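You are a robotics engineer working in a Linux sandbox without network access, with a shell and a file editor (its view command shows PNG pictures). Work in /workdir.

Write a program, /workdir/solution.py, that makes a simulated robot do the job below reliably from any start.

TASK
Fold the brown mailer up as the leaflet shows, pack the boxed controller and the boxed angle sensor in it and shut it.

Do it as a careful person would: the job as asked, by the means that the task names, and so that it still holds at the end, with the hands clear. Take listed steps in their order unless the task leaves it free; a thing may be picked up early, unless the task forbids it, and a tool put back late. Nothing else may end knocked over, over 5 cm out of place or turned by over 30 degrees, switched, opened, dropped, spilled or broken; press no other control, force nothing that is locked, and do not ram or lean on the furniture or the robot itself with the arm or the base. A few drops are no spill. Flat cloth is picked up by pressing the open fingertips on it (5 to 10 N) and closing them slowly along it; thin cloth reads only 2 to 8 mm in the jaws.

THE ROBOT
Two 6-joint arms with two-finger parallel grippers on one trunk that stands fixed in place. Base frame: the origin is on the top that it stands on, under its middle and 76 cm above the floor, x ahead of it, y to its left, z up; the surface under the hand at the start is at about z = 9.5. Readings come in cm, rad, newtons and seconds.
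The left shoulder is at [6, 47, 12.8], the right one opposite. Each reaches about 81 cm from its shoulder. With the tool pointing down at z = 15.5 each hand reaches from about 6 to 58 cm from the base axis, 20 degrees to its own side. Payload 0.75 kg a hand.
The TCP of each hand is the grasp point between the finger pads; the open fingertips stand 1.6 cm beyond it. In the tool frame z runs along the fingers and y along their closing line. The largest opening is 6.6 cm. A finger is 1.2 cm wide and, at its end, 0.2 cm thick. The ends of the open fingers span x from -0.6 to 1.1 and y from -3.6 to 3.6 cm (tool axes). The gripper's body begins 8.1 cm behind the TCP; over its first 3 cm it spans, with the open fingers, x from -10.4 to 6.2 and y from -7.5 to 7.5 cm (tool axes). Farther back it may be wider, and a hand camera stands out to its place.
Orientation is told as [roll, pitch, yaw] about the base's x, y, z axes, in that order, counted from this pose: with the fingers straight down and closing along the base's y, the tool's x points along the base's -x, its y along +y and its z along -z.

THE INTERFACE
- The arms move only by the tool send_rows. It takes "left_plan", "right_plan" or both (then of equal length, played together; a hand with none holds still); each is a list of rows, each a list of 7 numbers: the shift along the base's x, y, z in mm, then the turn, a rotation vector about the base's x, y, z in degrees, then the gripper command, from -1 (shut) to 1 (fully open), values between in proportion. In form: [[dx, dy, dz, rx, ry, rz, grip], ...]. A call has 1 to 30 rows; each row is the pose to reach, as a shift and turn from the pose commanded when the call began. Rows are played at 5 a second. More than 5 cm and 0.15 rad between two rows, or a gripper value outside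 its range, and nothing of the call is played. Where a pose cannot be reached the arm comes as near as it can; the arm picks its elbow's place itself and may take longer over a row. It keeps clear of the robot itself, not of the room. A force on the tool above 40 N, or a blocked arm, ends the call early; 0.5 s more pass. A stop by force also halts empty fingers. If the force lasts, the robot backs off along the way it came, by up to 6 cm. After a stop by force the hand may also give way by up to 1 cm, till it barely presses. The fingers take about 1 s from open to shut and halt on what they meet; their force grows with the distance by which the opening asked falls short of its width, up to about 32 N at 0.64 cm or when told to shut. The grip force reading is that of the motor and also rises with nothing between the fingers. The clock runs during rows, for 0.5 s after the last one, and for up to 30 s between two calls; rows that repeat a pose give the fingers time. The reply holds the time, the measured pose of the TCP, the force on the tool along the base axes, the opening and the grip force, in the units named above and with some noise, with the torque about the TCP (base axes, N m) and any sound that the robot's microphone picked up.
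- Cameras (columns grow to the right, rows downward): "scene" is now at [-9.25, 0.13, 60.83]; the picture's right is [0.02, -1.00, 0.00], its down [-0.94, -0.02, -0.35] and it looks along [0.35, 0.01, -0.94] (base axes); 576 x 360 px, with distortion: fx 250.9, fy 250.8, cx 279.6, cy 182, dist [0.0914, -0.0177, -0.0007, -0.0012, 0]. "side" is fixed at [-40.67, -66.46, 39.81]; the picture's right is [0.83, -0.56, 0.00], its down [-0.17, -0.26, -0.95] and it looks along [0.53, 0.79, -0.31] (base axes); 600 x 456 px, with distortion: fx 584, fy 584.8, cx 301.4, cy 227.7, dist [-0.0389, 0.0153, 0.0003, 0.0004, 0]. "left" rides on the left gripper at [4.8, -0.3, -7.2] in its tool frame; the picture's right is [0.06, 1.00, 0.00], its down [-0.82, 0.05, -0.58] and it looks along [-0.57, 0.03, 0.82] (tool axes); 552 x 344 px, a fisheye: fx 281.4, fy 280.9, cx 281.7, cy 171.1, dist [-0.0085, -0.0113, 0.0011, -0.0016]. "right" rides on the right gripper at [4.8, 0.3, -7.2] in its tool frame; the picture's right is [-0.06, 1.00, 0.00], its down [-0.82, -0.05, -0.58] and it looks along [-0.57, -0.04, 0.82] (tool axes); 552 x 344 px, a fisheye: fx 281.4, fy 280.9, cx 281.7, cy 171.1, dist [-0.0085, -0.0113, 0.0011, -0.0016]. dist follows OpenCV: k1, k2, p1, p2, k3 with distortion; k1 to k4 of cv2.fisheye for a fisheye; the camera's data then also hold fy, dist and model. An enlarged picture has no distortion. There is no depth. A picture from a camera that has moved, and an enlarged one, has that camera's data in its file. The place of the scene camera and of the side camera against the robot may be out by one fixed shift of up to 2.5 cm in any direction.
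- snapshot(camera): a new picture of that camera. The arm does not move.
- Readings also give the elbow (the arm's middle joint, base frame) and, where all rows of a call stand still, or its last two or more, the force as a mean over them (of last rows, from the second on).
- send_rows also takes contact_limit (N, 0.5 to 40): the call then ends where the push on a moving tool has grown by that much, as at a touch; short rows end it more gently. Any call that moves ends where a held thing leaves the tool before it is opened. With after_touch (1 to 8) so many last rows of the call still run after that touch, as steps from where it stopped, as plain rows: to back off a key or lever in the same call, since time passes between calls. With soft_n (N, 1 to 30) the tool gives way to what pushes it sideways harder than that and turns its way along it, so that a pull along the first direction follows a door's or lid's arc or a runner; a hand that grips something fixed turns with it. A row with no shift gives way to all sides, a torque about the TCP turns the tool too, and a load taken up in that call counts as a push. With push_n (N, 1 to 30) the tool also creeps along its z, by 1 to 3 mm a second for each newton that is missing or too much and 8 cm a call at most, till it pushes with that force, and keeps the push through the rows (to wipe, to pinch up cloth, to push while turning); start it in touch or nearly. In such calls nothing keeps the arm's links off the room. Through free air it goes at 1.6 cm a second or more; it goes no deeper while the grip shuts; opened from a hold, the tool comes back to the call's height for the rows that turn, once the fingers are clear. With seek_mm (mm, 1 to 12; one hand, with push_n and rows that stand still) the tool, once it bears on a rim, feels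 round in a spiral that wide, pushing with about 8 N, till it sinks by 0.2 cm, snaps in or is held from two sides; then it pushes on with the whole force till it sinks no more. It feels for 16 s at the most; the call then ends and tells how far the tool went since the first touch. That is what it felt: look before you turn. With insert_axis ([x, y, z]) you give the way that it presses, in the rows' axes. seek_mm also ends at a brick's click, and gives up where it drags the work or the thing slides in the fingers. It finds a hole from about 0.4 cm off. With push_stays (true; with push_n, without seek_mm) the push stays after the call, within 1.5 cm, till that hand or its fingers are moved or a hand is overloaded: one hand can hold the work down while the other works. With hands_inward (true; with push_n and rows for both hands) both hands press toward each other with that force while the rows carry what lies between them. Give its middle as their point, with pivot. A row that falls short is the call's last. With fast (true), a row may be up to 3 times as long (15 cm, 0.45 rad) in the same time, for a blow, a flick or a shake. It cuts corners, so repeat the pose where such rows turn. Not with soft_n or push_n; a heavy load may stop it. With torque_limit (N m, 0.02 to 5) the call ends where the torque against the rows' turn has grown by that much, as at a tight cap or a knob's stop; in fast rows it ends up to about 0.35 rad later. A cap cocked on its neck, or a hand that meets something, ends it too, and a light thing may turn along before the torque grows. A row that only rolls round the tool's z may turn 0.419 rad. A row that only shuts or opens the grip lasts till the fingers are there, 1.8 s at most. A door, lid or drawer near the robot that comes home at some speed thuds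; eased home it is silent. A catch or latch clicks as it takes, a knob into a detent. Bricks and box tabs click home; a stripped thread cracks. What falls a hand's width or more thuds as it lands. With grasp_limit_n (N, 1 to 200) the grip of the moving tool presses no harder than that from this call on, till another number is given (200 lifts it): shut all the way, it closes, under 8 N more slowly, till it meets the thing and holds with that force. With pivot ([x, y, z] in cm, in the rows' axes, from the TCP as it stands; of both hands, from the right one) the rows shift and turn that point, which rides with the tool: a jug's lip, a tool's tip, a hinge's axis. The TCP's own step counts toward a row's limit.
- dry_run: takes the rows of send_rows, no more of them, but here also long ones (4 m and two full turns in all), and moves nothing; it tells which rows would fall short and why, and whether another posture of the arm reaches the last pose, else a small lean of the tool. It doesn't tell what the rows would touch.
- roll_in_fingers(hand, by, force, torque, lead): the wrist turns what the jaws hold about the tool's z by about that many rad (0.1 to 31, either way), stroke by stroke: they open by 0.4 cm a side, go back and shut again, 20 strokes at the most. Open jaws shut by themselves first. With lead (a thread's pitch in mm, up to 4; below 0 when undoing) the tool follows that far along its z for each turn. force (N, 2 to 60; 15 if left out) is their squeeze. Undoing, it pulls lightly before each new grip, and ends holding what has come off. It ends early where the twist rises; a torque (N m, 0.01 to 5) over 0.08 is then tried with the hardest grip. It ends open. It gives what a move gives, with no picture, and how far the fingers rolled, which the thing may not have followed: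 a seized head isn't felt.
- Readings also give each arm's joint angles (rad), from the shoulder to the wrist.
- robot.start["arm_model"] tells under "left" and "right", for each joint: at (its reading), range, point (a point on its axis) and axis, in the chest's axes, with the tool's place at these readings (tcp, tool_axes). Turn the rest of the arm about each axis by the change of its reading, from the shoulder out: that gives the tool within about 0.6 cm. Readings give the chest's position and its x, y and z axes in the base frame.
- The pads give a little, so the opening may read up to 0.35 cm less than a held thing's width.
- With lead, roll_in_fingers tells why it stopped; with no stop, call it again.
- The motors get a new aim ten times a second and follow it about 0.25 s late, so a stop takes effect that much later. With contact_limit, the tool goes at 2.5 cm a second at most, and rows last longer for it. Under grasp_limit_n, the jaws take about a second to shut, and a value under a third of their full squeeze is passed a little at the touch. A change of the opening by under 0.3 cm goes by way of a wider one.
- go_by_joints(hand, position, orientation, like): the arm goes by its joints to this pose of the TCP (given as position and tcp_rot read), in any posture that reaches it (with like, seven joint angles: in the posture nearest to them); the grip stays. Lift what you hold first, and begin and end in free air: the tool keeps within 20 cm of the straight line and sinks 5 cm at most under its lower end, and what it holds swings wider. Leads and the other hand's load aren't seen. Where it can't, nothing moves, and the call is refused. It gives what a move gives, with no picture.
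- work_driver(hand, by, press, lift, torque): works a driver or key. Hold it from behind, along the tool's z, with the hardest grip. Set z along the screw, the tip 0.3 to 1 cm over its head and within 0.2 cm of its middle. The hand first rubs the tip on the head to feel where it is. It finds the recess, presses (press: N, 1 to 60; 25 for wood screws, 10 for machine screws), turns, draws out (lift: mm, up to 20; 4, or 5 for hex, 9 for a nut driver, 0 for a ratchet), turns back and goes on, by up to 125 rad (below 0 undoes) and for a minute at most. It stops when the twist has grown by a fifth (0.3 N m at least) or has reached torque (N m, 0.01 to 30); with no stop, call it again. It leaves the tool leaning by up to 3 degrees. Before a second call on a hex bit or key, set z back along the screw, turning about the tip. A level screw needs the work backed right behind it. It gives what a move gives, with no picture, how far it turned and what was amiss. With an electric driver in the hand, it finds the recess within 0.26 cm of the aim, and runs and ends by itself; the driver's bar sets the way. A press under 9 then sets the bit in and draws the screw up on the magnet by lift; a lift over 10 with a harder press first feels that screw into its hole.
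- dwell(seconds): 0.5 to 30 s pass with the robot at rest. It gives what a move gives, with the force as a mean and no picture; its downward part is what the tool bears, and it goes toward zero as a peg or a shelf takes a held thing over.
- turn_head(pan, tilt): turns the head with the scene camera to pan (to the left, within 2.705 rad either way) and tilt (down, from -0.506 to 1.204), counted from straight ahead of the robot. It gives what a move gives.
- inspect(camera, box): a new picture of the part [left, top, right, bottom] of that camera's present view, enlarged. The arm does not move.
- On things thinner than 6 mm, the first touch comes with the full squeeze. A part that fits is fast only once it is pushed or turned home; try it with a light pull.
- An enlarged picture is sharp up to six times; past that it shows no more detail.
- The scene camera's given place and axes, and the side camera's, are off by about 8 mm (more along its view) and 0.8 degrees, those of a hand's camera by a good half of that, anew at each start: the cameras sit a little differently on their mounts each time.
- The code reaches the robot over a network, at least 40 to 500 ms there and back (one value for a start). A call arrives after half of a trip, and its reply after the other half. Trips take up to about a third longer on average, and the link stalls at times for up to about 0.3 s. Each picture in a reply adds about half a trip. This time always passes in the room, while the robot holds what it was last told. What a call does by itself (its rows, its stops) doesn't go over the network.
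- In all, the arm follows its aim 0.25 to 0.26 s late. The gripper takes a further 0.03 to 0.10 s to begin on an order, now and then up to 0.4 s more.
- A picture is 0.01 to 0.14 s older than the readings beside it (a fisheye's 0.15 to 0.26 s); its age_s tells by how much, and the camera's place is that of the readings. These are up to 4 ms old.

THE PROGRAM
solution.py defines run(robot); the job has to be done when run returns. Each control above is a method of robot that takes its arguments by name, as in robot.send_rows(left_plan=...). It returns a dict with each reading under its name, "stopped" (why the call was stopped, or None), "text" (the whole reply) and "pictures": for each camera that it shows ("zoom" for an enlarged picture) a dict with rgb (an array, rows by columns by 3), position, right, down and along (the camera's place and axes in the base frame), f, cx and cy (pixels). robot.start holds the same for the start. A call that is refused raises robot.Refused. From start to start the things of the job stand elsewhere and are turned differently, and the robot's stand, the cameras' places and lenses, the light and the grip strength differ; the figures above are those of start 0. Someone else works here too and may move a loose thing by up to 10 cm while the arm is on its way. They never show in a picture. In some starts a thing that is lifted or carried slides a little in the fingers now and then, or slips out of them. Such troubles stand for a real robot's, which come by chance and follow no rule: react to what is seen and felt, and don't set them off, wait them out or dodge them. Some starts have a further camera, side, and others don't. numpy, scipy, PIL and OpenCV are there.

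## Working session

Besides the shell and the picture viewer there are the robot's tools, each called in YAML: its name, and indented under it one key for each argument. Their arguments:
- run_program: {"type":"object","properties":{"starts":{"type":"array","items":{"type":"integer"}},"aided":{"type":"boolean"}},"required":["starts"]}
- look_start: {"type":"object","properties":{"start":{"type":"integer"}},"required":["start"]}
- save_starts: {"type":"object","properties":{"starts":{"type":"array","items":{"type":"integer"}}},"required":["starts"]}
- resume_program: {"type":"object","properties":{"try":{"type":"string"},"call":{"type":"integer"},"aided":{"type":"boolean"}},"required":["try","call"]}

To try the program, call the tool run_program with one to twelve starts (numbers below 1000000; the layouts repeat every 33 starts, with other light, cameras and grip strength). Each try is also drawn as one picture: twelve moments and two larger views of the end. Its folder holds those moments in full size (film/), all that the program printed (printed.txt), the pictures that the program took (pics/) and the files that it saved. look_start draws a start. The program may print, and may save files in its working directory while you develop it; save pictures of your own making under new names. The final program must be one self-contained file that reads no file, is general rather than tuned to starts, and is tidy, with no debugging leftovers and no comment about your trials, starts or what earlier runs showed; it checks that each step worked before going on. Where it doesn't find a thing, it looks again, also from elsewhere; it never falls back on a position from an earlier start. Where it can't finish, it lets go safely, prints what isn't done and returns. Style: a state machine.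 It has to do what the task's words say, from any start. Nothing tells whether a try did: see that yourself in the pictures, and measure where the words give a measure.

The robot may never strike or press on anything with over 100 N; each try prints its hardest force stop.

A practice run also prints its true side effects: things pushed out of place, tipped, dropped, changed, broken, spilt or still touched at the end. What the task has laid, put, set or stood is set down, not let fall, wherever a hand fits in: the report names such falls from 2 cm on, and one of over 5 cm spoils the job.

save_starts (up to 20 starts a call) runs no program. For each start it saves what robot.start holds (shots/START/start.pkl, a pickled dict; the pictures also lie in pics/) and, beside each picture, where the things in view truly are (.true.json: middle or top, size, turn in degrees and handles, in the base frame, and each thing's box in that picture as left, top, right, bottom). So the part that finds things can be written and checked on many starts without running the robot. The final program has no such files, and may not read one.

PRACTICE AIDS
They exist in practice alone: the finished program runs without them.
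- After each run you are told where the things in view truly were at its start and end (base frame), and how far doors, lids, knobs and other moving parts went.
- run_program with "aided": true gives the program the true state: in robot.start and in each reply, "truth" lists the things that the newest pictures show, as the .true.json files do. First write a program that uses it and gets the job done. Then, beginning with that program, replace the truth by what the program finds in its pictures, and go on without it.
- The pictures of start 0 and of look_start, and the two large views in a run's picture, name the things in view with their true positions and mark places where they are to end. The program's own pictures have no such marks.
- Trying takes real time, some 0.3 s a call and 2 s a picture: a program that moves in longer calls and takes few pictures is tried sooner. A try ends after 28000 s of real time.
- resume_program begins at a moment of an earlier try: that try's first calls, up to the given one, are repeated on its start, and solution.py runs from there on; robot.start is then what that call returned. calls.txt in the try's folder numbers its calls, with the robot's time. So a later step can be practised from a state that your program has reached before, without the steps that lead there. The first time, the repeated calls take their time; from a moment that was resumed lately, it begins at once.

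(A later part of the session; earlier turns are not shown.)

```bash
cd /workdir && sed -n 1,420p solution.py
```

```text
"""Folds a roll-end mailer, packs two boxed parts in it and shuts it.

Lengths are in cm and angles in degrees, except joint angles (rad). The mailer's own axes are u (across, to its
right), v (from the front wall to the lid) and w (up from its floor).
"""
import collections
import contextlib
import copy
import re

import cv2
import numpy as np
from scipy.optimize import least_squares
from scipy.spatial.transform import Rotation

# ---------------------------------------------------------------- vectors and turns


def vec(*values):
    return np.array(values, float)


def unit(v):
    return v / np.maximum(np.linalg.norm(v, axis=-1, keepdims=True), 1e-9)


def sin(degrees):
    return np.sin(np.radians(degrees))


def cos(degrees):
    return np.cos(np.radians(degrees))


def wrap(degrees):
    return (degrees + 180) % 360 - 180


def heading(v):
    return float(np.degrees(np.arctan2(v[1], v[0])))


def level(degrees):
    return vec(cos(degrees), sin(degrees), 0)


def turn(rotation_vector):
    return cv2.Rodrigues(np.radians(np.asarray(rotation_vector, float)))[0]


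def turn_vector(matrix):
    return np.degrees(Rotation.from_matrix(matrix).as_rotvec())


X, Y, Z = np.eye(3)

# ---------------------------------------------------------------- the mailer

CARD = 0.2
HALF_DEPTH = 4.85
WALL = 6.25
EAR_HINGE = 7.92
SIDE_HINGE = 8.2
LID_HINGE = 11.1
TUCK_HINGE = 20.55
TUCK = 5.6
WING_HINGE = 7.24
SIDES = {'left': -1, 'right': 1}


def make_panels():
    """name: (parent, a point on the hinge, the hinge's axis, the outline on the flat blank)."""
    def mirrored(half):
        return half + [(-u, v) for u, v in reversed(half)]

    panels = {
        'floor': (None, (0, 0), (1, 0), mirrored([(8.2, -4.85), (8.2, 4.85)])),
        'front wall': ('floor', (0, -4.85), (-1, 0), mirrored([(7.92, -11.1), (7.92, -4.85)])),
        'back wall': ('floor', (0, 4.85), (1, 0), mirrored([(7.92, 4.85), (7.92, 11.1)])),
        'lid': ('back wall', (0, 11.1), (1, 0), mirrored([(7.24, 11.1), (7.24, 20.55)])),
        'tuck flap': ('lid', (0, 20.55), (1, 0),
                      mirrored([(6.75, 20.55), (6.75, 24.3), (6.4, 25.3), (5.6, 25.95), (4.7, 26.15)])),
    }
    ear = [(7.92, 5.15), (12.0, 5.15), (12.35, 5.5), (12.35, 9.45), (9.9, 10.75), (7.92, 10.9)]
    wing = [(7.24, 11.3), (8.3, 11.45), (9.4, 11.9), (10.6, 12.8), (11.6, 13.9), (12.55, 15.3), (12.55, 18.1),
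            (7.24, 19.9)]
    outer = [(8.2, -4.85), (8.8, -5), (14.45, -5), (14.45, 5), (8.8, 5), (8.2, 4.85)]
    top = [(14.45, -4.63), (15.02, -4.63), (15.02, 4.63), (14.45, 4.63)]
    inner = [(15.02, -4.63), (21.05, -4.33), (21.05, 4.33), (15.02, 4.63)]
    for side, s in SIDES.items():
        for part, parent, hinge, outline in (
                ('front ear', 'front wall', 7.92, [(u, -v) for u, v in ear]),
                ('back ear', 'back wall', 7.92, ear),
                ('outer wall', 'floor', 8.2, outer),
                ('wall top', side + ' outer wall', 14.45, top),
                ('inner wall', side + ' wall top', 15.02, inner),
                ('lid wing', 'lid', 7.24, wing)):
            panels[f'{side} {part}'] = (parent, (s * hinge, 0), (0, -s), [(s * u, v) for u, v in outline])
    return panels


PANELS = make_panels()
NAMES = list(PANELS)


class Mailer:
    """Where the middle of the mailer's floor is, how the floor is turned and how far each crease is folded."""

    def __init__(self, origin, yaw):
        self.origin = vec(origin[0], origin[1], CARD / 2)
        self.axes = turn(yaw * Z)
        self.fold = dict.fromkeys(NAMES[1:], 0.0)

    @property
    def yaw(self):
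        return heading(self.axes[:, 0])

    def at(self, u, v, w=0.0):
        return self.origin + self.axes @ vec(u, v, w)

    def along(self, u, v, w=0.0):
        return self.axes @ vec(u, v, w)

    def encloses(self, point):
        u, v, _ = (point - self.origin) @ self.axes
        return abs(u) < SIDE_HINGE and abs(v) < HALF_DEPTH

    def frames(self):
        """For each panel, the turn and the shift that take points of the flat blank to where they now are."""
        frames = {'floor': (self.axes, self.origin)}
        for name, (parent, pivot, axis, _) in PANELS.items():
            if parent:
                bend, pivot = turn(self.fold[name] * vec(*axis, 0)), vec(*pivot, 0)
                axes, origin = frames[parent]
                frames[name] = (axes @ bend, origin + axes @ (pivot - bend @ pivot))
        return frames

    def on(self, name, u, v, w=0.0):
        """Where a point of a panel, given by its place on the flat blank, now is."""
        axes, origin = self.frames()[name]
        return origin + axes @ vec(u, v, w)

    def folded(self, fold):
        other = copy.deepcopy(self)
        other.fold.update(fold)
        return other

    def placed(self, x, y, yaw, lift=0.0):
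        other = Mailer((x, y), yaw).folded(self.fold)
        other.origin[2] += lift
        return other


# ---------------------------------------------------------------- pictures

DARK = np.log(85)


class View:
    """A picture with its camera's lens and place."""

    def __init__(self, picture):
        self.position = np.array(picture['position'], float)
        axes = np.array([picture[k] for k in ('right', 'down', 'along')], float).T
        self.axes = Rotation.from_matrix(axes).as_matrix()
        self.focal = vec(picture['f'], picture.get('fy', picture['f']))
        self.centre = vec(picture['cx'], picture['cy'])
        self.fisheye = picture.get('model') == 'fisheye'
        self.dist = np.array(picture.get('dist', np.zeros(5)), float)
        self.rgb = np.asarray(picture['rgb'])
        self.size = vec(*self.rgb.shape[1::-1])
        self.logs = np.log(cv2.GaussianBlur(self.rgb.astype(np.float32), (0, 0), 0.6) + 10)
        red, _, blue = np.moveaxis(self.logs, 2, 0)
        self.layers = np.dstack([red - blue, blue, red])
        self.cast = np.clip(np.median((self.logs - blue[..., None])[red > DARK - 0.5], 0), -0.15, (0.3, 0.15, 0))

    def project(self, points):
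        local = (points - self.position) @ self.axes
        k = self.dist
        if self.fisheye:
            radius = np.hypot(local[..., 0], local[..., 1]) + 1e-9
            angle = np.minimum(np.arctan2(radius, local[..., 2]), 1.4)
            flat = local[..., :2] * (angle * np.polyval([*k[::-1], 1], angle ** 2) / radius)[..., None]
        else:
            flat = local[..., :2] / np.maximum(local[..., 2:], 1e-3)
            x, y = flat[..., 0], flat[..., 1]
            r2 = np.minimum(x * x + y * y, 3)
            scale = np.polyval([k[4], k[1], k[0], 1], r2)
            flat = np.stack([x * scale + 2 * k[2] * x * y + k[3] * (r2 + 2 * x * x),
                             y * scale + 2 * k[3] * x * y + k[2] * (r2 + 2 * y * y)], -1)
        return flat * self.focal + self.centre

    def inside(self, pixels, margin=2):
        return ((pixels > margin) & (pixels < self.size - 1 - margin)).all(-1)

    def sample(self, pixels):
        """Warmth (log red over blue), log blue and log red at a grid of pixels."""
        return cv2.remap(self.layers, pixels.astype(np.float32), None, cv2.INTER_LINEAR,
                         borderMode=cv2.BORDER_REPLICATE)

    def moved(self, shift, rotation_vector, about=None):
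        other = copy.copy(self)
        about = self.position if about is None else about
        rotation = turn(rotation_vector)
        other.position, other.axes = about + shift + rotation @ (self.position - about), rotation @ self.axes
        return other


def make_edges(spacing=0.35):
    """Points along the rim of each panel, with the rim's direction, its outward normal and whether it is a crease."""
    rows = []
    for index, (name, (parent, pivot, axis, outline)) in enumerate(PANELS.items()):
        corners = np.array(outline, float)
        hinges = [(vec(*p), vec(*a), np.array(o) @ vec(*a)) for up, p, a, o in PANELS.values() if up == name]
        for a, b in zip(corners, np.roll(corners, -1, 0)):
            tangent = unit(b - a)
            normal = vec(tangent[1], -tangent[0])
            normal *= np.sign(normal @ (a - corners.mean(0)))
            if parent and abs(tangent @ axis) > 0.999 and abs((a - pivot) @ normal) < 1e-6:
                continue
            count = max(1, round(np.linalg.norm(b - a) / spacing))
            for t in (np.arange(count) + 0.5) / count:
                p = a + t * (b - a)
                crease = any(abs(tangent @ d) > 0.999 and abs((p - q) @ normal) < 1e-6
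                             and span.min() < p @ d < span.max() for q, d, span in hinges)
                if name != 'front wall' or abs(p[0]) > 1.3:
                    rows.append((index, *p, 0, *tangent, 0, *normal, 0, crease))
    rows = np.array(rows)
    return rows[:, 0].astype(int), rows[:, 1:4], rows[:, 4:7], rows[:, 7:10], rows[:, 10] > 0


def make_bounds():
    """For each panel, the lines that bound it, as rows (a, b, c) with a u + b v + c < 0 inside."""
    bounds = []
    for _, _, _, outline in PANELS.values():
        corners = np.array(outline, float)
        normals = unit(np.roll(corners, -1, 0) - corners) @ [[0, -1], [1, 0]]
        normals *= np.sign(((corners - corners.mean(0)) * normals).sum(1))[:, None]
        bounds.append(np.c_[normals, -(normals * corners).sum(1)])
    return bounds


EDGE_PANEL, EDGE_POINT, EDGE_TANGENT, EDGE_NORMAL, EDGE_CREASE = make_edges()
BOUNDS = make_bounds()


def stacked_frames(mailer):
    frames = mailer.frames()
    return np.array([frames[n][0] for n in NAMES]), np.array([frames[n][1] for n in NAMES])


def apply(axes, vectors):
    return np.einsum('nij,nj->ni', axes, vectors)


def first_hit(frames, eye, points):
    """How far along each line from the eye (0) through a point (1) the first card lies; infinite if none does."""
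    nearest = np.full(len(points), np.inf)
    for axes, origin, bounds in zip(*frames, BOUNDS):
        start, ray = (eye - origin) @ axes, (points - eye) @ axes
        t = -start[2] / np.where(abs(ray[:, 2]) < 1e-9, 1e-9, ray[:, 2])
        hit = ((start[:2] + t[:, None] * ray[:, :2]) @ bounds[:, :2].T + bounds[:, 2]).max(1) < 0.02
        nearest = np.where(hit & (t > 0) & (t < nearest), t, nearest)
    return nearest


class Outline:
    """The mailer's edges that a view should show, and where the picture has them."""

    def __init__(self, mailer, view, reach):
        frames = stacked_frames(mailer)
        axes = frames[0][EDGE_PANEL]
        points = apply(axes, EDGE_POINT) + frames[1][EDGE_PANEL]
        tangent, normal = apply(axes, EDGE_TANGENT), apply(axes, EDGE_NORMAL)
        distance = np.linalg.norm(points - view.position, axis=1)
        ray = (points - view.position) / distance[:, None]
        across = unit(np.cross(ray, tangent))
        across *= np.where((across * normal).sum(1) < 0, -1, 1)[:, None]
        seen = (1 - first_hit(frames, view.position, points)) * distance < 0.3
        seen &= view.inside(view.project(points)) & (abs((ray * tangent).sum(1)) < 0.9)
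        clear = np.ones(len(points), bool)
        for gap in (0.12, 0.3, 0.55):
            clear &= np.isinf(first_hit(frames, view.position, points + gap * across))
        keep = seen & clear
        self.panel = EDGE_PANEL[keep]
        face = np.sign((axes[:, :, 2] * across).sum(1))[:, None]
        self.local = (EDGE_POINT + face * CARD / 2 * Z)[keep]
        points = self.points(frames)
        pixels = view.project(points)
        step = (view.project(points + 0.05 * across[keep]) - pixels) / 0.05
        self.normal = unit(view.project(points + 0.05 * tangent[keep]) - pixels) @ [[0, -1], [1, 0]]
        self.normal *= np.sign((self.normal * step).sum(1))[:, None]
        self.scale = (self.normal * step).sum(1)
        self.target, self.weight, self.plain = pixels, np.zeros(len(pixels)), np.zeros(len(pixels))
        if len(pixels):
            self.search(view, pixels, reach)

    def points(self, frames):
        return apply(frames[0][self.panel], self.local) + frames[1][self.panel]

    def search(self, view, pixels, reach):
        """Finds the step from warm card to a paler, greyer ground along each edge's normal."""
        pitch = np.maximum(0.6, 0.06 * self.scale)
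        count = int(np.ceil((reach * self.scale / pitch).max())) + 6
        steps = np.arange(-count, count + 1)
        grid = pixels[:, None] + (pitch[:, None] * steps)[..., None] * self.normal[:, None]
        warmth, blue, red = np.moveaxis(view.sample(grid), 2, 0)

        def mean(values, first, last):
            return sum(np.roll(values, -k, 1) for k in range(first, last + 1)) / (last - first + 1)

        offset = pitch[:, None] * steps / self.scale[:, None]
        score = np.minimum(mean(warmth, -5, -2) - mean(warmth, 2, 5), 0.45)
        score *= (mean(blue, 2, 5) > mean(blue, -5, -2) - 0.15) & (abs(steps) < count - 5) & view.inside(grid, 4)
        slope = np.roll(blue - warmth, -1, 1) - np.roll(blue - warmth, 1, 1)
        merit = (score > 0.22) * (score + 0.4 * np.clip(slope, 0, 0.6)) * np.maximum(0, 1 - 0.5 * (offset / reach) ** 2)
        rows, best = np.arange(len(pixels))[:, None], merit.argmax(1)[:, None]
        around = np.clip(best + np.arange(-2, 5), 0, 2 * count)
        rise = np.roll(np.exp(blue), -1, 1) - np.roll(np.exp(blue), 1, 1)
        pull = np.maximum(rise[rows, around], 1) ** 2
        found = (steps[around] * pull).sum(1) / pull.sum(1)
        self.target = pixels + (pitch * found)[:, None] * self.normal
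        self.weight = (merit[rows, best][:, 0] > 0.15) * 1.0
        self.plain = np.maximum(self.weight, np.minimum(red[:, count - 5], red[:, count + 5]) > DARK)

    def misfit(self, frames, view):
        """How far (cm) each edge lies from where the picture has it."""
        return ((view.project(self.points(frames)) - self.target) * self.normal).sum(1) / self.scale


def fit(build, spread, reaches=(1.6, 1.0, 0.6, 0.4, 0.3, 0.3)):
    """Finds the changes x, expected within `spread`, for which the mailer and the views of build(x) agree best.

    Gives x, its covariance, the number of edge points that agree and their share of those in plain view."""
    spread = np.array(spread, float)
    x = np.zeros(len(spread))
    for reach in reaches:
        mailer, views = build(x)
        outlines = [Outline(mailer, view, reach) for view in views]

        def misfit(x):
            mailer, views = build(x)
            frames = stacked_frames(mailer)
            return np.concatenate([o.misfit(frames, v) for o, v in zip(outlines, views)])

        error = misfit(x)
        slopes = np.array([(misfit(x + 0.01 * d) - error) / 0.01 for d in np.eye(len(x))]).T
        found = np.concatenate([o.weight for o in outlines])
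        step = np.zeros(len(x))
        for width in (1.0, 0.5, 0.35, 0.25):
            weight = found / (1 + ((error + slopes @ step) / (width * reach)) ** 2) ** 2 / 0.15 ** 2
            normal = (slopes.T * weight) @ slopes + np.diag(spread ** -2)
            step = -np.linalg.solve(normal, (slopes.T * weight) @ error + x / spread ** 2)
        x = x + step
    agree = int((found * (abs(error + slopes @ step) < 0.12)).sum())
    return x, np.linalg.inv(normal), agree, agree / max(1, sum(o.plain.sum() for o in outlines))


def merit(mailer, views):
    """The number of edge points that the views bear out, less the number that they plainly lack."""
    frames, outlines = stacked_frames(mailer), [Outline(mailer, view, 0.4) for view in views]
    return sum((2 * o.weight * (abs(o.misfit(frames, view)) < 0.3) - o.plain).sum() for o, view in zip(outlines, views))


def scan(mailer, views, name):
    """The mailer with one crease at the angle that the views favour, if they clearly favour another one."""
    step = 2.5 if any(parent == name for parent, *_ in PANELS.values()) else 6
    guesses = [mailer.folded({name: angle}) for angle in np.arange(-30 if 'ear' in name else 0, 100, step)]
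    merits = [merit(guess, views) for guess in guesses]
    return guesses[np.argmax(merits)] if max(merits) > merit(mailer, views) + 18 else mailer


def search(mailer, view, shift, swing):
    """The mailer, moved by up to `shift` and turned by up to `swing` so that it best covers the card in view."""
    warmth, _, red = np.moveaxis(view.layers, 2, 0)
    warmth = warmth - np.median(warmth[red > DARK])
    card = np.where((warmth > 0.25) & (warmth < 1.1), 1, np.where(red > DARK, -1, 0)).astype(np.float32)
    card = cv2.GaussianBlur(card, (0, 0), 1.5)
    frames, outline = stacked_frames(mailer), ~EDGE_CREASE & (np.arange(len(EDGE_CREASE)) % 4 == 0)
    inner, outer = ((apply(frames[0][EDGE_PANEL], EDGE_POINT + gap * EDGE_NORMAL) + frames[1][EDGE_PANEL])[outline]
                    for gap in (-1.0, 1.3))
    outer = outer[np.isinf(first_hit(frames, view.position, outer))]
    points, signs = np.r_[inner, outer], np.r_[np.ones(len(inner)), np.full(len(outer), -0.7)] / len(inner)
    steps = np.arange(-shift, shift + 0.1, 1.0)
    shifts = np.array([(x, y, 0) for x in steps for y in steps])
    best = (-np.inf,)
    for angle in np.arange(-swing, swing + 0.1, 5):
        pixels = view.project((points - mailer.origin) @ turn(angle * Z).T + mailer.origin + shifts[:, None])
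        scores = cv2.remap(card, pixels.astype(np.float32), None, cv2.INTER_LINEAR) @ signs
        best = max(best, (scores.max() - 1e-4 * abs(angle), angle, scores.argmax()))
    found = Mailer(mailer.origin + shifts[best[2]], mailer.yaw + best[1])
    return found.folded(mailer.fold)


def finger_outline():
    """Points and directions along the silhouette of the open fingertips, in the tool's axes."""
    lines = (((1.45, 4.6, -1), (0.92, 3.45, 1.64)),
             ((0.92, 3.3, 1.64), (-0.08, 3.3, 1.65)),
             ((-0.08, 3.3, 1.65), (-0.54, 3.3, -1)))
    rows = [(vec(1, s, 1) * (vec(*a) + t * (vec(*b) - a)), s * vec(1, s, 1) * unit(vec(*b) - a))
            for s in (1, -1) for a, b in lines for t in np.linspace(0.15, 0.85, 9)]
    return np.array([r[0] for r in rows]), np.array([r[1] for r in rows])


def mount_shift(view, tcp, axes):
    """How far (tool axes) a hand's camera sits from its given place, told from its own fingers; None if unclear."""
    local, tangent = finger_outline()
    shift = np.zeros(3)

    def pixels(shift):
        return view.project(tcp + (local - shift) @ axes.T)

    for reach in (36, 24, 12, 6, 4):
        here = pixels(shift)
        normal = unit(pixels(shift - 0.05 * tangent) - here) @ [[0, 1], [-1, 0]]
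        normal *= np.sign(normal[12, 0] * (view.centre[0] - here[12, 0]))
        steps = np.arange(-reach - 4, reach + 5)
        red = view.sample(here[:, None] + steps[:, None] * normal[:, None])[..., 2]
        rise = sum(np.roll(red, -k, 1) - np.roll(red, k, 1) for k in (1, 2, 3)) / 3
        nearness = (abs(steps) <= reach) * (1 - 0.4 * (steps / reach) ** 2)
```

```bash
cd /workdir && grep -n -i "tuck" runs/094_start113/printed.txt | cut -c1-220 | head -12
```

```text
(no output)
```

run_program:
  starts: [200,201,202,203,204,205,206,207,208,209,210,211]
  aided: false

```text
start 200: the program ran to its end; ended at 724 s after 359 calls; force stops 0; side effects: none; picture: runs/095_start200/film.png
truly, at the start (base frame, cm): brown mailer middle [6.2, 17.6, 0.1], turned -96.0 degrees; boxed controller middle [10.2, -19.0, 1.4], turned -100.0 degrees; brown mailer inside top [6.6, 17.6, 0.3], turned -96.0 degrees; boxed angle sensor middle [1.6, -17.6, 1.4], turned -100.0 degrees; white motor wire middle [43.4, -46.7, 12.9]; yellow motor wire middle [43.8, -47.4, 12.4]; black sensor wire middle [46.6, -51.9, 15.7]; white sensor cable middle [36.1, -49.7, 11.2]; motor rig middle [45.3, -36.4, 20.3], turned -90.0 degrees; black crocodile clip middle [36.7, -39.5, 12.6], turned -90.0 degrees; wire-frame motor driver middle [42.6, -41.3, 11.4], turned -90.0 degrees; black crocodile clip middle [39.6, -37.1, 13.3], turned -90.0 degrees; black test lead middle [31.9, -44.3, 11.1]; yellow pointer middle [38.7, -34.0, 14.1], turned to 97.0 degrees (shut 0.0, open 140.0); long rod middle [46.8, -52.4, 32.3], turned to 97.0 degrees (shut 0.0, open 97.0); tyre dial middle [39.0, -33.7, 11.9], turned -90.0 degrees
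truly, at the end (base frame, cm): brown mailer middle [13.7, 16.3, 0.1], turned 168.0 degrees; boxed controller middle [10.6, 16.2, 1.3], turned -100.0 degrees; brown mailer inside top [13.6, 15.9, 0.3], turned 168.0 degrees; boxed angle sensor middle [16.4, 15.1, 1.2], turned 78.0 degrees; red motor switch middle [28.8, -21.0, 11.8], turned to 12.0 degrees (shut -12.0, open 12.0); black switch box middle [28.8, -21.0, 10.5], turned -90.0 degrees; brown mailer front wall middle [14.8, 21.4, 3.2], turned to 84.3 degrees (shut 90.0, open 0.0); brown mailer lid middle [13.7, 16.3, 6.2], turned to 91.6 degrees (shut 90.0, open 0.0); brown mailer tuck flap middle [14.7, 20.8, 3.1], turned to 87.8 degrees (shut 90.0, open 0.0); grey spares tray middle [6.1, -18.3, 0.5], turned -100.0 degrees; brown mailer left wall top middle [21.5, 14.6, 6.4], turned to 89.7 degrees (shut 90.0, open 0.0); red battery lead middle [34.3, -5.0, 12.0]; brown mailer left front ear middle [22.1, 17.6, 3.3], turned to 89.4 degrees (shut 90.0, open 0.0); brown mailer right wall top middle [5.9, 17.9, 6.4], turned to 93.8 degrees (shut 90.0, open 0.0); brown mailer left lid wing middle [20.6, 14.7, 3.9], turned to 93.5 degrees (shut 90.0, open 0.0); brown mailer right front ear middle [6.6, 20.9, 3.3], turned to 89.4 degrees (shut 90.0, open 0.0)
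truly, parts that move: yellow pointer turns from 0 (shut) to 140 (open) degrees: 97 at the start, 97 to 97 on the way, 97 at the end; long rod turns from 0 (shut) to 97 (open) degrees: 97 at the start, 97 to 97 on the way, 97 at the end; red motor switch turns from -12 (shut) to 12 (open) degrees: 12 at the start, 12 to 12 on the way, 12 at the end; brown mailer left back ear turns from 90 (shut) to 0 (open) degrees: 0 at the start, -53.7 to 161.5 on the way, 89.4 at the end; brown mailer left lid wing turns from 90 (shut) to 0 (open) degrees: 0 at the start, 0 to 172 on the way, 93.5 at the end; brown mailer left wall top turns from 90 (shut) to 0 (open) degrees: -0 at the start, -0.5 to 99.9 on the way, 89.7 at the end; brown mailer left outer wall turns from 90 (shut) to 0 (open) degrees: -0 at the start, -0.1 to 91.7 on the way, 89.6 at the end; brown mailer left inner wall turns from 90 (shut) to 0 (open) degrees: -0 at the start, -0 to 98.9 on the way, 89.6 at the end

start 201: the program ran to its end; ended at 746 s after 353 calls; force stops 0; side effects: none; picture: runs/095_start201/film.png
truly, at the start (base frame, cm): brown mailer middle [2.7, 16.3, 0.1], turned -68.0 degrees; boxed controller middle [8.9, -21.3, 1.4], turned 60.0 degrees; brown mailer inside top [3.1, 16.5, 0.3], turned -68.0 degrees; boxed angle sensor middle [16.4, -25.6, 1.4], turned 60.0 degrees; red crocodile clip middle [40.9, -7.8, 20.3], turned -85.0 degrees; red motor switch middle [28.8, -21.0, 11.8], turned to 12.0 degrees (shut -12.0, open 12.0); black battery lead middle [40.1, -22.7, 13.5]; black switch box middle [28.8, -21.0, 10.5], turned -90.0 degrees; red battery lead middle [34.3, -5.0, 12.0]; lead battery middle [44.3, -8.1, 14.9], turned -85.0 degrees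; loose-ended white wire middle [40.4, -27.4, 12.0]; grey usb plug middle [47.6, -19.5, 11.7], turned 75.0 degrees; mailer leaflet middle [48.2, 32.0, 13.3], turned -84.0 degrees; thin red wire middle [42.2, -27.9, 11.8]; yellow lamp wire middle [49.4, -21.8, 13.5]; blue controller board middle [46.9, -24.5, 14.4], turned 57.0 degrees
truly, at the end (base frame, cm): brown mailer middle [13.0, 14.8, 0.1], turned 167.0 degrees; boxed controller middle [10.1, 15.0, 1.3], turned -100.0 degrees; brown mailer inside top [12.9, 14.4, 0.3], turned 167.0 degrees; boxed angle sensor middle [15.9, 13.7, 1.2], turned 77.0 degrees; red motor switch middle [28.8, -21.0, 11.8], turned to 12.0 degrees (shut -12.0, open 12.0); black switch box middle [28.8, -21.0, 10.5], turned -90.0 degrees; grey spares tray middle [12.5, -23.4, 0.5], turned 60.0 degrees; brown mailer front wall middle [14.2, 19.8, 3.2], turned to 85.2 degrees (shut 90.0, open 0.0); brown mailer tuck flap middle [14.1, 19.4, 3.1], turned to 87.7 degrees (shut 90.0, open 0.0); brown mailer lid middle [13.0, 14.8, 6.2], turned to 91.7 degrees (shut 90.0, open 0.0); brown mailer left wall top middle [20.8, 13.0, 6.4], turned to 83.7 degrees (shut 90.0, open 0.0); red battery lead middle [34.3, -5.0, 12.0]; brown mailer left front ear middle [21.4, 16.0, 3.3], turned to 89.4 degrees (shut 90.0, open 0.0); brown mailer right wall top middle [5.3, 16.6, 6.4], turned to 93.2 degrees (shut 90.0, open 0.0); red supply lead middle [30.0, -35.0, 10.1]; brown mailer right front ear middle [6.0, 19.5, 3.3], turned to 89.4 degrees (shut 90.0, open 0.0)
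truly, parts that move: red motor switch turns from -12 (shut) to 12 (open) degrees: 12 at the start, 12 to 12 on the way, 12 at the end; brown mailer tuck flap turns from 90 (shut) to 0 (open) degrees: -0 at the start, -3 to 103.6 on the way, 87.7 at the end; brown mailer right lid wing turns from 90 (shut) to 0 (open) degrees: 0 at the start, 0 to 172 on the way, 93.7 at the end; brown mailer lid turns from 90 (shut) to 0 (open) degrees: -0 at the start, -2.1 to 91.9 on the way, 91.7 at the end; brown mailer left lid wing turns from 90 (shut) to 0 (open) degrees: 0 at the start, 0 to 172 on the way, 93.4 at the end; brown mailer left back ear turns from 90 (shut) to 0 (open) degrees: 0 at the start, -46.4 to 158.6 on the way, 89.4 at the end; brown mailer right inner wall turns from 90 (shut) to 0 (open) degrees: -0 at the start, -1.6 to 109.6 on the way, 86.1 at the end; brown mailer back wall turns from 90 (shut) to 0 (open) degrees: -0 at the start, -0.1 to 156.9 on the way, 90.9 at the end

start 202: the program ran to its end; ended at 755 s after 363 calls; force stops 0; side effects: none; picture: runs/095_start202/film.png
truly, at the start (base frame, cm): brown mailer middle [11.7, 15.1, 0.1], turned -122.0 degrees; boxed controller middle [11.9, -23.2, 1.4], turned -137.0 degrees; brown mailer inside top [12.1, 14.9, 0.3], turned -122.0 degrees; boxed angle sensor middle [5.9, -16.8, 1.4], turned -137.0 degrees; red crocodile clip middle [40.9, -7.8, 20.3], turned -85.0 degrees; red battery lead middle [34.3, -5.0, 12.0]; lead battery middle [44.3, -8.1, 14.9], turned -85.0 degrees; red motor switch middle [28.8, -21.0, 11.8], turned to 12.0 degrees (shut -12.0, open 12.0); black switch box middle [28.8, -21.0, 10.5], turned -90.0 degrees; black battery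 lead middle [40.1, -22.7, 13.5]; grey usb plug middle [47.6, -19.5, 11.7], turned 75.0 degrees; loose-ended white wire middle [40.4, -27.4, 12.0]; yellow lamp wire middle [49.4, -21.8, 13.5]; blue controller board middle [46.9, -24.5, 14.4], turned 57.0 degrees; long blue wire middle [43.6, -30.7, 12.2]; yellow pointer middle [38.7, -34.0, 14.1], turned to 97.0 degrees (shut 0.0, open 140.0)
truly, at the end (base frame, cm): brown mailer middle [14.1, 15.5, 0.1], turned 167.0 degrees; boxed controller middle [11.1, 15.5, 1.3], turned 79.0 degrees; brown mailer inside top [14.0, 15.1, 0.3], turned 167.0 degrees; boxed angle sensor middle [17.2, 14.3, 1.2], turned 77.0 degrees; red motor switch middle [28.8, -21.0, 11.8], turned to 12.0 degrees (shut -12.0, open 12.0); black switch box middle [28.8, -21.0, 10.5], turned -90.0 degrees; grey spares tray middle [9.0, -20.1, 0.5], turned -137.0 degrees; brown mailer front wall middle [15.3, 20.6, 3.2], turned to 83.7 degrees (shut 90.0, open 0.0); brown mailer tuck flap middle [15.2, 20.0, 3.1], turned to 88.1 degrees (shut 90.0, open 0.0); brown mailer lid middle [14.1, 15.5, 6.2], turned to 91.4 degrees (shut 90.0, open 0.0); red battery lead middle [34.3, -5.0, 12.0]; brown mailer left wall top middle [21.9, 13.6, 6.4], turned to 84.0 degrees (shut 90.0, open 0.0); brown mailer left front ear middle [22.6, 16.7, 3.3], turned to 89.4 degrees (shut 90.0, open 0.0); brown mailer right wall top middle [6.4, 17.3, 6.4], turned to 90.8 degrees (shut 90.0, open 0.0); red supply lead middle [30.0, -35.0, 10.1]; brown mailer right front ear middle [7.1, 20.3, 3.3], turned to 89.4 degrees (shut 90.0, open 0.0)
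truly, parts that move: red motor switch turns from -12 (shut) to 12 (open) degrees: 12 at the start, 12 to 12 on the way, 12 at the end; yellow pointer turns from 0 (shut) to 140 (open) degrees: 97 at the start, 97 to 97 on the way, 97 at the end; brown mailer right lid wing turns from 90 (shut) to 0 (open) degrees: 0 at the start, 0 to 172 on the way, 91.9 at the end; brown mailer tuck flap turns from 90 (shut) to 0 (open) degrees: -0 at the start, -2.8 to 106.4 on the way, 88.1 at the end; brown mailer left inner wall turns from 90 (shut) to 0 (open) degrees: -0 at the start, -0 to 110.4 on the way, 95.3 at the end; brown mailer left wall top turns from 90 (shut) to 0 (open) degrees: -0 at the start, -0.5 to 101 on the way, 84 at the end; brown mailer left outer wall turns from 90 (shut) to 0 (open) degrees: -0 at the start, -0.1 to 91.4 on the way, 89.6 at the end; brown mailer left front ear turns from 90 (shut) to 0 (open) degrees: -0 at the start, -1.2 to 157 on the way, 89.4 at the end

start 203: the program ran to its end; ended at 792 s after 363 calls; force stops 0; side effects: none; picture: runs/095_start203/film.png
truly, at the start (base frame, cm): brown mailer middle [2.4, 15.6, 0.1], turned -102.0 degrees; boxed controller middle [8.8, -22.1, 1.4], turned 173.0 degrees; brown mailer inside top [2.8, 15.6, 0.3], turned -102.0 degrees; boxed angle sensor middle [9.8, -13.5, 1.4], turned 173.0 degrees; white sensor cable middle [31.1, -49.7, 11.2]; black test lead middle [26.9, -44.3, 11.1]; black crocodile clip middle [31.7, -39.5, 12.6], turned -90.0 degrees; white motor wire middle [38.4, -46.7, 12.9]; yellow motor wire middle [38.8, -47.4, 12.4]; black crocodile clip middle [34.6, -37.1, 13.3], turned -90.0 degrees; black sensor wire middle [41.6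, -51.9, 15.7]; wire-frame motor driver middle [37.6, -41.3, 11.4], turned -90.0 degrees; motor rig middle [40.3, -36.4, 20.3], turned -90.0 degrees; yellow pointer middle [33.7, -34.0, 14.1], turned to 97.0 degrees (shut 0.0, open 140.0); tyre dial middle [34.0, -33.7, 11.9], turned -90.0 degrees; red supply lead middle [25.0, -35.0, 10.1]
truly, at the end (base frame, cm): brown mailer middle [14.0, 15.8, 0.1], turned 166.0 degrees; boxed controller middle [10.7, 16.0, 1.3], turned 81.0 degrees; brown mailer inside top [13.9, 15.4, 0.3], turned 166.0 degrees; boxed angle sensor middle [16.7, 14.5, 1.2], turned 78.0 degrees; red motor switch middle [23.8, -21.0, 11.8], turned to 12.0 degrees (shut -12.0, open 12.0); black switch box middle [23.8, -21.0, 10.5], turned -90.0 degrees; red battery lead middle [29.3, -5.0, 12.0]; red crocodile clip middle [35.9, -7.8, 20.3], turned -85.0 degrees; black battery lead middle [35.1, -22.7, 13.5]; grey spares tray middle [9.3, -18.0, 0.5], turned 173.0 degrees; brown mailer front wall middle [15.2, 20.8, 3.2], turned to 85.0 degrees (shut 90.0, open 0.0); brown mailer lid middle [14.0, 15.8, 6.2], turned to 91.4 degrees (shut 90.0, open 0.0); brown mailer tuck flap middle [15.1, 20.3, 3.1], turned to 88.1 degrees (shut 90.0, open 0.0); red supply lead middle [25.0, -35.0, 10.1]; brown mailer left wall top middle [21.7, 13.9, 6.4], turned to 89.2 degrees (shut 90.0, open 0.0); loose-ended white wire middle [35.4, -27.4, 12.0]
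truly, parts that move: yellow pointer turns from 0 (shut) to 140 (open) degrees: 97 at the start, 97 to 97 on the way, 97 at the end; red motor switch turns from -12 (shut) to 12 (open) degrees: 12 at the start, 12 to 12 on the way, 12 at the end; brown mailer left lid wing turns from 90 (shut) to 0 (open) degrees: 0 at the start, 0 to 172 on the way, 93.5 at the end; brown mailer left back ear turns from 90 (shut) to 0 (open) degrees: 0 at the start, -54.5 to 160.2 on the way, 89.4 at the end; brown mailer left outer wall turns from 90 (shut) to 0 (open) degrees: -0 at the start, -0.4 to 91.6 on the way, 89.6 at the end; brown mailer back wall turns from 90 (shut) to 0 (open) degrees: -0 at the start, -0.1 to 158.6 on the way, 91.2 at the end; brown mailer left wall top turns from 90 (shut) to 0 (open) degrees: -0 at the start, -0.6 to 99.5 on the way, 89.2 at the end; brown mailer left front ear turns from 90 (shut) to 0 (open) degrees: -0 at the start, -1.1 to 159 on the way, 89.4 at the end

start 204: the program ran to its end; ended at 746 s after 355 calls; force stops 0; side effects: none; picture: runs/095_start204/film.png
truly, at the start (base frame, cm): brown mailer middle [10.2, 20.3, 0.1], turned -81.0 degrees; boxed controller middle [19.2, -19.4, 1.4], turned -35.0 degrees; brown mailer inside top [10.6, 20.3, 0.3], turned -81.0 degrees; boxed angle sensor middle [14.2, -26.6, 1.4], turned -35.0 degrees; red crocodile clip middle [40.9, -7.8, 20.3], turned -85.0 degrees; red battery lead middle [34.3, -5.0, 12.0]; lead battery middle [44.3, -8.1, 14.9], turned -85.0 degrees; red motor switch middle [28.8, -21.0, 11.8], turned to 12.0 degrees (shut -12.0, open 12.0); black battery lead middle [40.1, -22.7, 13.5]; black switch box middle [28.8, -21.0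, 10.5], turned -90.0 degrees; mailer leaflet middle [48.7, 32.6, 13.3], turned -86.0 degrees; grey usb plug middle [47.6, -19.5, 11.7], turned 75.0 degrees; loose-ended white wire middle [40.4, -27.4, 12.0]; blue controller board middle [46.9, -24.5, 14.4], turned 57.0 degrees; thin red wire middle [42.2, -27.9, 11.8]; grey usb cable middle [49.0, -1.1, 4.1]
truly, at the end (base frame, cm): brown mailer middle [14.0, 16.4, 0.1], turned 167.0 degrees; boxed controller middle [10.9, 16.4, 1.3], turned -99.0 degrees; brown mailer inside top [13.9, 16.0, 0.3], turned 167.0 degrees; boxed angle sensor middle [16.9, 15.0, 1.2], turned -104.0 degrees; red motor switch middle [28.8, -21.0, 11.8], turned to 12.0 degrees (shut -12.0, open 12.0); black switch box middle [28.8, -21.0, 10.5], turned -90.0 degrees; grey spares tray middle [16.8, -22.9, 0.5], turned -35.0 degrees; brown mailer front wall middle [15.1, 21.3, 3.2], turned to 85.7 degrees (shut 90.0, open 0.0); brown mailer lid middle [14.0, 16.3, 6.2], turned to 91.4 degrees (shut 90.0, open 0.0); brown mailer tuck flap middle [15.0, 20.9, 3.1], turned to 88.1 degrees (shut 90.0, open 0.0); brown mailer left wall top middle [21.8, 14.6, 6.4], turned to 87.4 degrees (shut 90.0, open 0.0); red battery lead middle [34.3, -5.0, 12.0]; brown mailer left front ear middle [22.4, 17.5, 3.2], turned to 89.4 degrees (shut 90.0, open 0.0); brown mailer right wall top middle [6.3, 18.1, 6.4], turned to 94.1 degrees (shut 90.0, open 0.0); brown mailer left lid wing middle [20.9, 14.7, 3.9], turned to 93.4 degrees (shut 90.0, open 0.0); brown mailer right front ear middle [6.9, 21.0, 3.2], turned to 89.4 degrees (shut 90.0, open 0.0)
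truly, parts that move: red motor switch turns from -12 (shut) to 12 (open) degrees: 12 at the start, 12 to 12 on the way, 12 at the end; brown mailer left back ear turns from 90 (shut) to 0 (open) degrees: 0 at the start, -48 to 154.8 on the way, 89.4 at the end; brown mailer left lid wing turns from 90 (shut) to 0 (open) degrees: 0 at the start, 0 to 172 on the way, 93.4 at the end; brown mailer back wall turns from 90 (shut) to 0 (open) degrees: -0 at the start, -0 to 157.1 on the way, 91.2 at the end; brown mailer lid turns from 90 (shut) to 0 (open) degrees: -0 at the start, -1.6 to 91.4 on the way, 91.4 at the end; brown mailer left outer wall turns from 90 (shut) to 0 (open) degrees: -0 at the start, -0 to 91.5 on the way, 89.6 at the end; brown mailer left wall top turns from 90 (shut) to 0 (open) degrees: -0 at the start, -0.6 to 96 on the way, 87.4 at the end; brown mailer left inner wall turns from 90 (shut) to 0 (open) degrees: -0 at the start, -0 to 109.9 on the way, 91.9 at the end

start 205: the program ran to its end; ended at 848 s after 359 calls; force stops 0; side effects: none; picture: runs/095_start205/film.png
truly, at the start (base frame, cm): brown mailer middle [10.7, 18.4, 0.1], turned -105.0 degrees; boxed controller middle [13.5, -15.0, 1.4], turned -80.0 degrees; brown mailer inside top [11.1, 18.3, 0.3], turned -105.0 degrees; boxed angle sensor middle [4.9, -16.4, 1.4], turned -80.0 degrees; red battery lead middle [34.3, -5.0, 12.0]; red crocodile clip middle [40.9, -7.8, 20.3], turned -85.0 degrees; lead battery middle [44.3, -8.1, 14.9], turned -85.0 degrees; brown mailer right lid wing middle [23.6, 5.1, 0.1], turned to 0.0 degrees (shut 90.0, open 0.0); brown mailer tuck flap middle [33.3, 12.4, 0.1], turned to -0.0 degrees (shut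 90.0, open 0.0); red motor switch middle [28.8, -21.0, 11.8], turned to 12.0 degrees (shut -12.0, open 12.0); brown mailer lid middle [26.1, 14.3, 0.1], turned to -0.0 degrees (shut 90.0, open 0.0); black switch box middle [28.8, -21.0, 10.5], turned -90.0 degrees; brown mailer right back ear middle [15.7, 6.7, 0.1], turned to 0.0 degrees (shut 90.0, open 0.0); mailer leaflet middle [50.5, 32.7, 13.3], turned -89.0 degrees; grey usb cable middle [49.0, -1.1, 4.1]; brown mailer back wall middle [18.5, 16.4, 0.1], turned to -0.0 degrees (shut 90.0, open 0.0)
truly, at the end (base frame, cm): brown mailer middle [14.8, 16.9, 0.1], turned 167.0 degrees; boxed controller middle [11.7, 17.0, 1.3], turned -100.0 degrees; brown mailer inside top [14.7, 16.6, 0.3], turned 167.0 degrees; boxed angle sensor middle [17.7, 15.9, 1.2], turned -103.0 degrees; red motor switch middle [28.8, -21.0, 11.8], turned to 12.0 degrees (shut -12.0, open 12.0); black switch box middle [28.8, -21.0, 10.5], turned -90.0 degrees; grey spares tray middle [9.4, -15.7, 0.5], turned -80.0 degrees; brown mailer front wall middle [15.9, 22.0, 3.2], turned to 84.3 degrees (shut 90.0, open 0.0); brown mailer lid middle [14.8, 16.9, 6.2], turned to 91.5 degrees (shut 90.0, open 0.0); brown mailer tuck flap middle [15.8, 21.5, 3.1], turned to 88.0 degrees (shut 90.0, open 0.0); brown mailer left wall top middle [22.5, 15.2, 6.4], turned to 93.1 degrees (shut 90.0, open 0.0); red battery lead middle [34.3, -5.0, 12.0]; brown mailer left front ear middle [23.2, 18.2, 3.3], turned to 89.4 degrees (shut 90.0, open 0.0); brown mailer right wall top middle [7.0, 18.7, 6.4], turned to 85.7 degrees (shut 90.0, open 0.0); brown mailer left lid wing middle [21.7, 15.3, 3.9], turned to 93.5 degrees (shut 90.0, open 0.0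); brown mailer right front ear middle [7.7, 21.7, 3.3], turned to 89.4 degrees (shut 90.0, open 0.0)
truly, parts that move: brown mailer right lid wing turns from 90 (shut) to 0 (open) degrees: 0 at the start, 0 to 172 on the way, 92.3 at the end; brown mailer tuck flap turns from 90 (shut) to 0 (open) degrees: -0 at the start, -2.3 to 105.7 on the way, 88 at the end; red motor switch turns from -12 (shut) to 12 (open) degrees: 12 at the start, 12 to 12 on the way, 12 at the end; brown mailer lid turns from 90 (shut) to 0 (open) degrees: -0 at the start, -2 to 91.6 on the way, 91.5 at the end; brown mailer right back ear turns from 90 (shut) to 0 (open) degrees: 0 at the start, -58.7 to 160.9 on the way, 89.4 at the end; brown mailer back wall turns from 90 (shut) to 0 (open) degrees: -0 at the start, -0 to 159.7 on the way, 91.1 at the end; brown mailer right wall top turns from 90 (shut) to 0 (open) degrees: -0 at the start, -2.1 to 99.3 on the way, 85.7 at the end; brown mailer right outer wall turns from 90 (shut) to 0 (open) degrees: -0 at the start, -7.6 to 90.4 on the way, 89.6 at the end

start 206: the program ran to its end; ended at 777 s after 365 calls; force stops 0; side effects: none; picture: runs/095_start206/film.png
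truly, at the start (base frame, cm): brown mailer middle [6.8, 16.0, 0.1], turned -124.0 degrees; boxed controller middle [11.3, -20.4, 1.4], turned 13.0 degrees; brown mailer inside top [7.1, 15.7, 0.3], turned -124.0 degrees; boxed angle sensor middle [13.2, -28.9, 1.4], turned 13.0 degrees; red crocodile clip middle [40.9, -7.8, 20.3], turned -85.0 degrees; red motor switch middle [28.8, -21.0, 11.8], turned to 12.0 degrees (shut -12.0, open 12.0); black battery lead middle [40.1, -22.7, 13.5]; red battery lead middle [34.3, -5.0, 12.0]; black switch box middle [28.8, -21.0, 10.5], turned -90.0 degrees; lead battery middle [44.3, -8.1, 14.9], turned -85.0 degrees; loose-ended white wire middle [40.4, -27.4, 12.0]; grey usb plug middle [47.6, -19.5, 11.7], turned 75.0 degrees; thin red wire middle [42.2, -27.9, 11.8]; yellow lamp wire middle [49.4, -21.8, 13.5]; blue controller board middle [46.9, -24.5, 14.4], turned 57.0 degrees; brown mailer left lid wing middle [25.2, 15.0, 0.1], turned to 0.0 degrees (shut 90.0, open 0.0)
truly, at the end (base frame, cm): brown mailer middle [14.7, 16.7, 0.1], turned 169.0 degrees; boxed controller middle [11.2, 16.7, 1.3], turned -98.0 degrees; brown mailer inside top [14.6, 16.3, 0.3], turned 169.0 degrees; boxed angle sensor middle [17.5, 15.9, 1.2], turned -100.0 degrees; red motor switch middle [28.8, -21.0, 11.8], turned to 12.0 degrees (shut -12.0, open 12.0); black switch box middle [28.8, -21.0, 10.5], turned -90.0 degrees; brown mailer front wall middle [15.7, 21.8, 3.2], turned to 83.4 degrees (shut 90.0, open 0.0); brown mailer lid middle [14.7, 16.7, 6.2], turned to 91.4 degrees (shut 90.0, open 0.0); brown mailer tuck flap middle [15.6, 21.3, 3.1], turned to 88.0 degrees (shut 90.0, open 0.0); grey spares tray middle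 [12.2, -24.5, 0.5], turned 13.0 degrees; brown mailer left wall top middle [22.5, 15.2, 6.4], turned to 82.6 degrees (shut 90.0, open 0.0); red battery lead middle [34.3, -5.0, 12.0]; brown mailer left front ear middle [23.1, 18.3, 3.3], turned to 89.4 degrees (shut 90.0, open 0.0); brown mailer right wall top middle [6.9, 18.2, 6.4], turned to 91.2 degrees (shut 90.0, open 0.0); brown mailer right front ear middle [7.5, 21.3, 3.3], turned to 89.4 degrees (shut 90.0, open 0.0); brown mailer left lid wing middle [21.7, 15.3, 3.9], turned to 93.5 degrees (shut 90.0, open 0.0)
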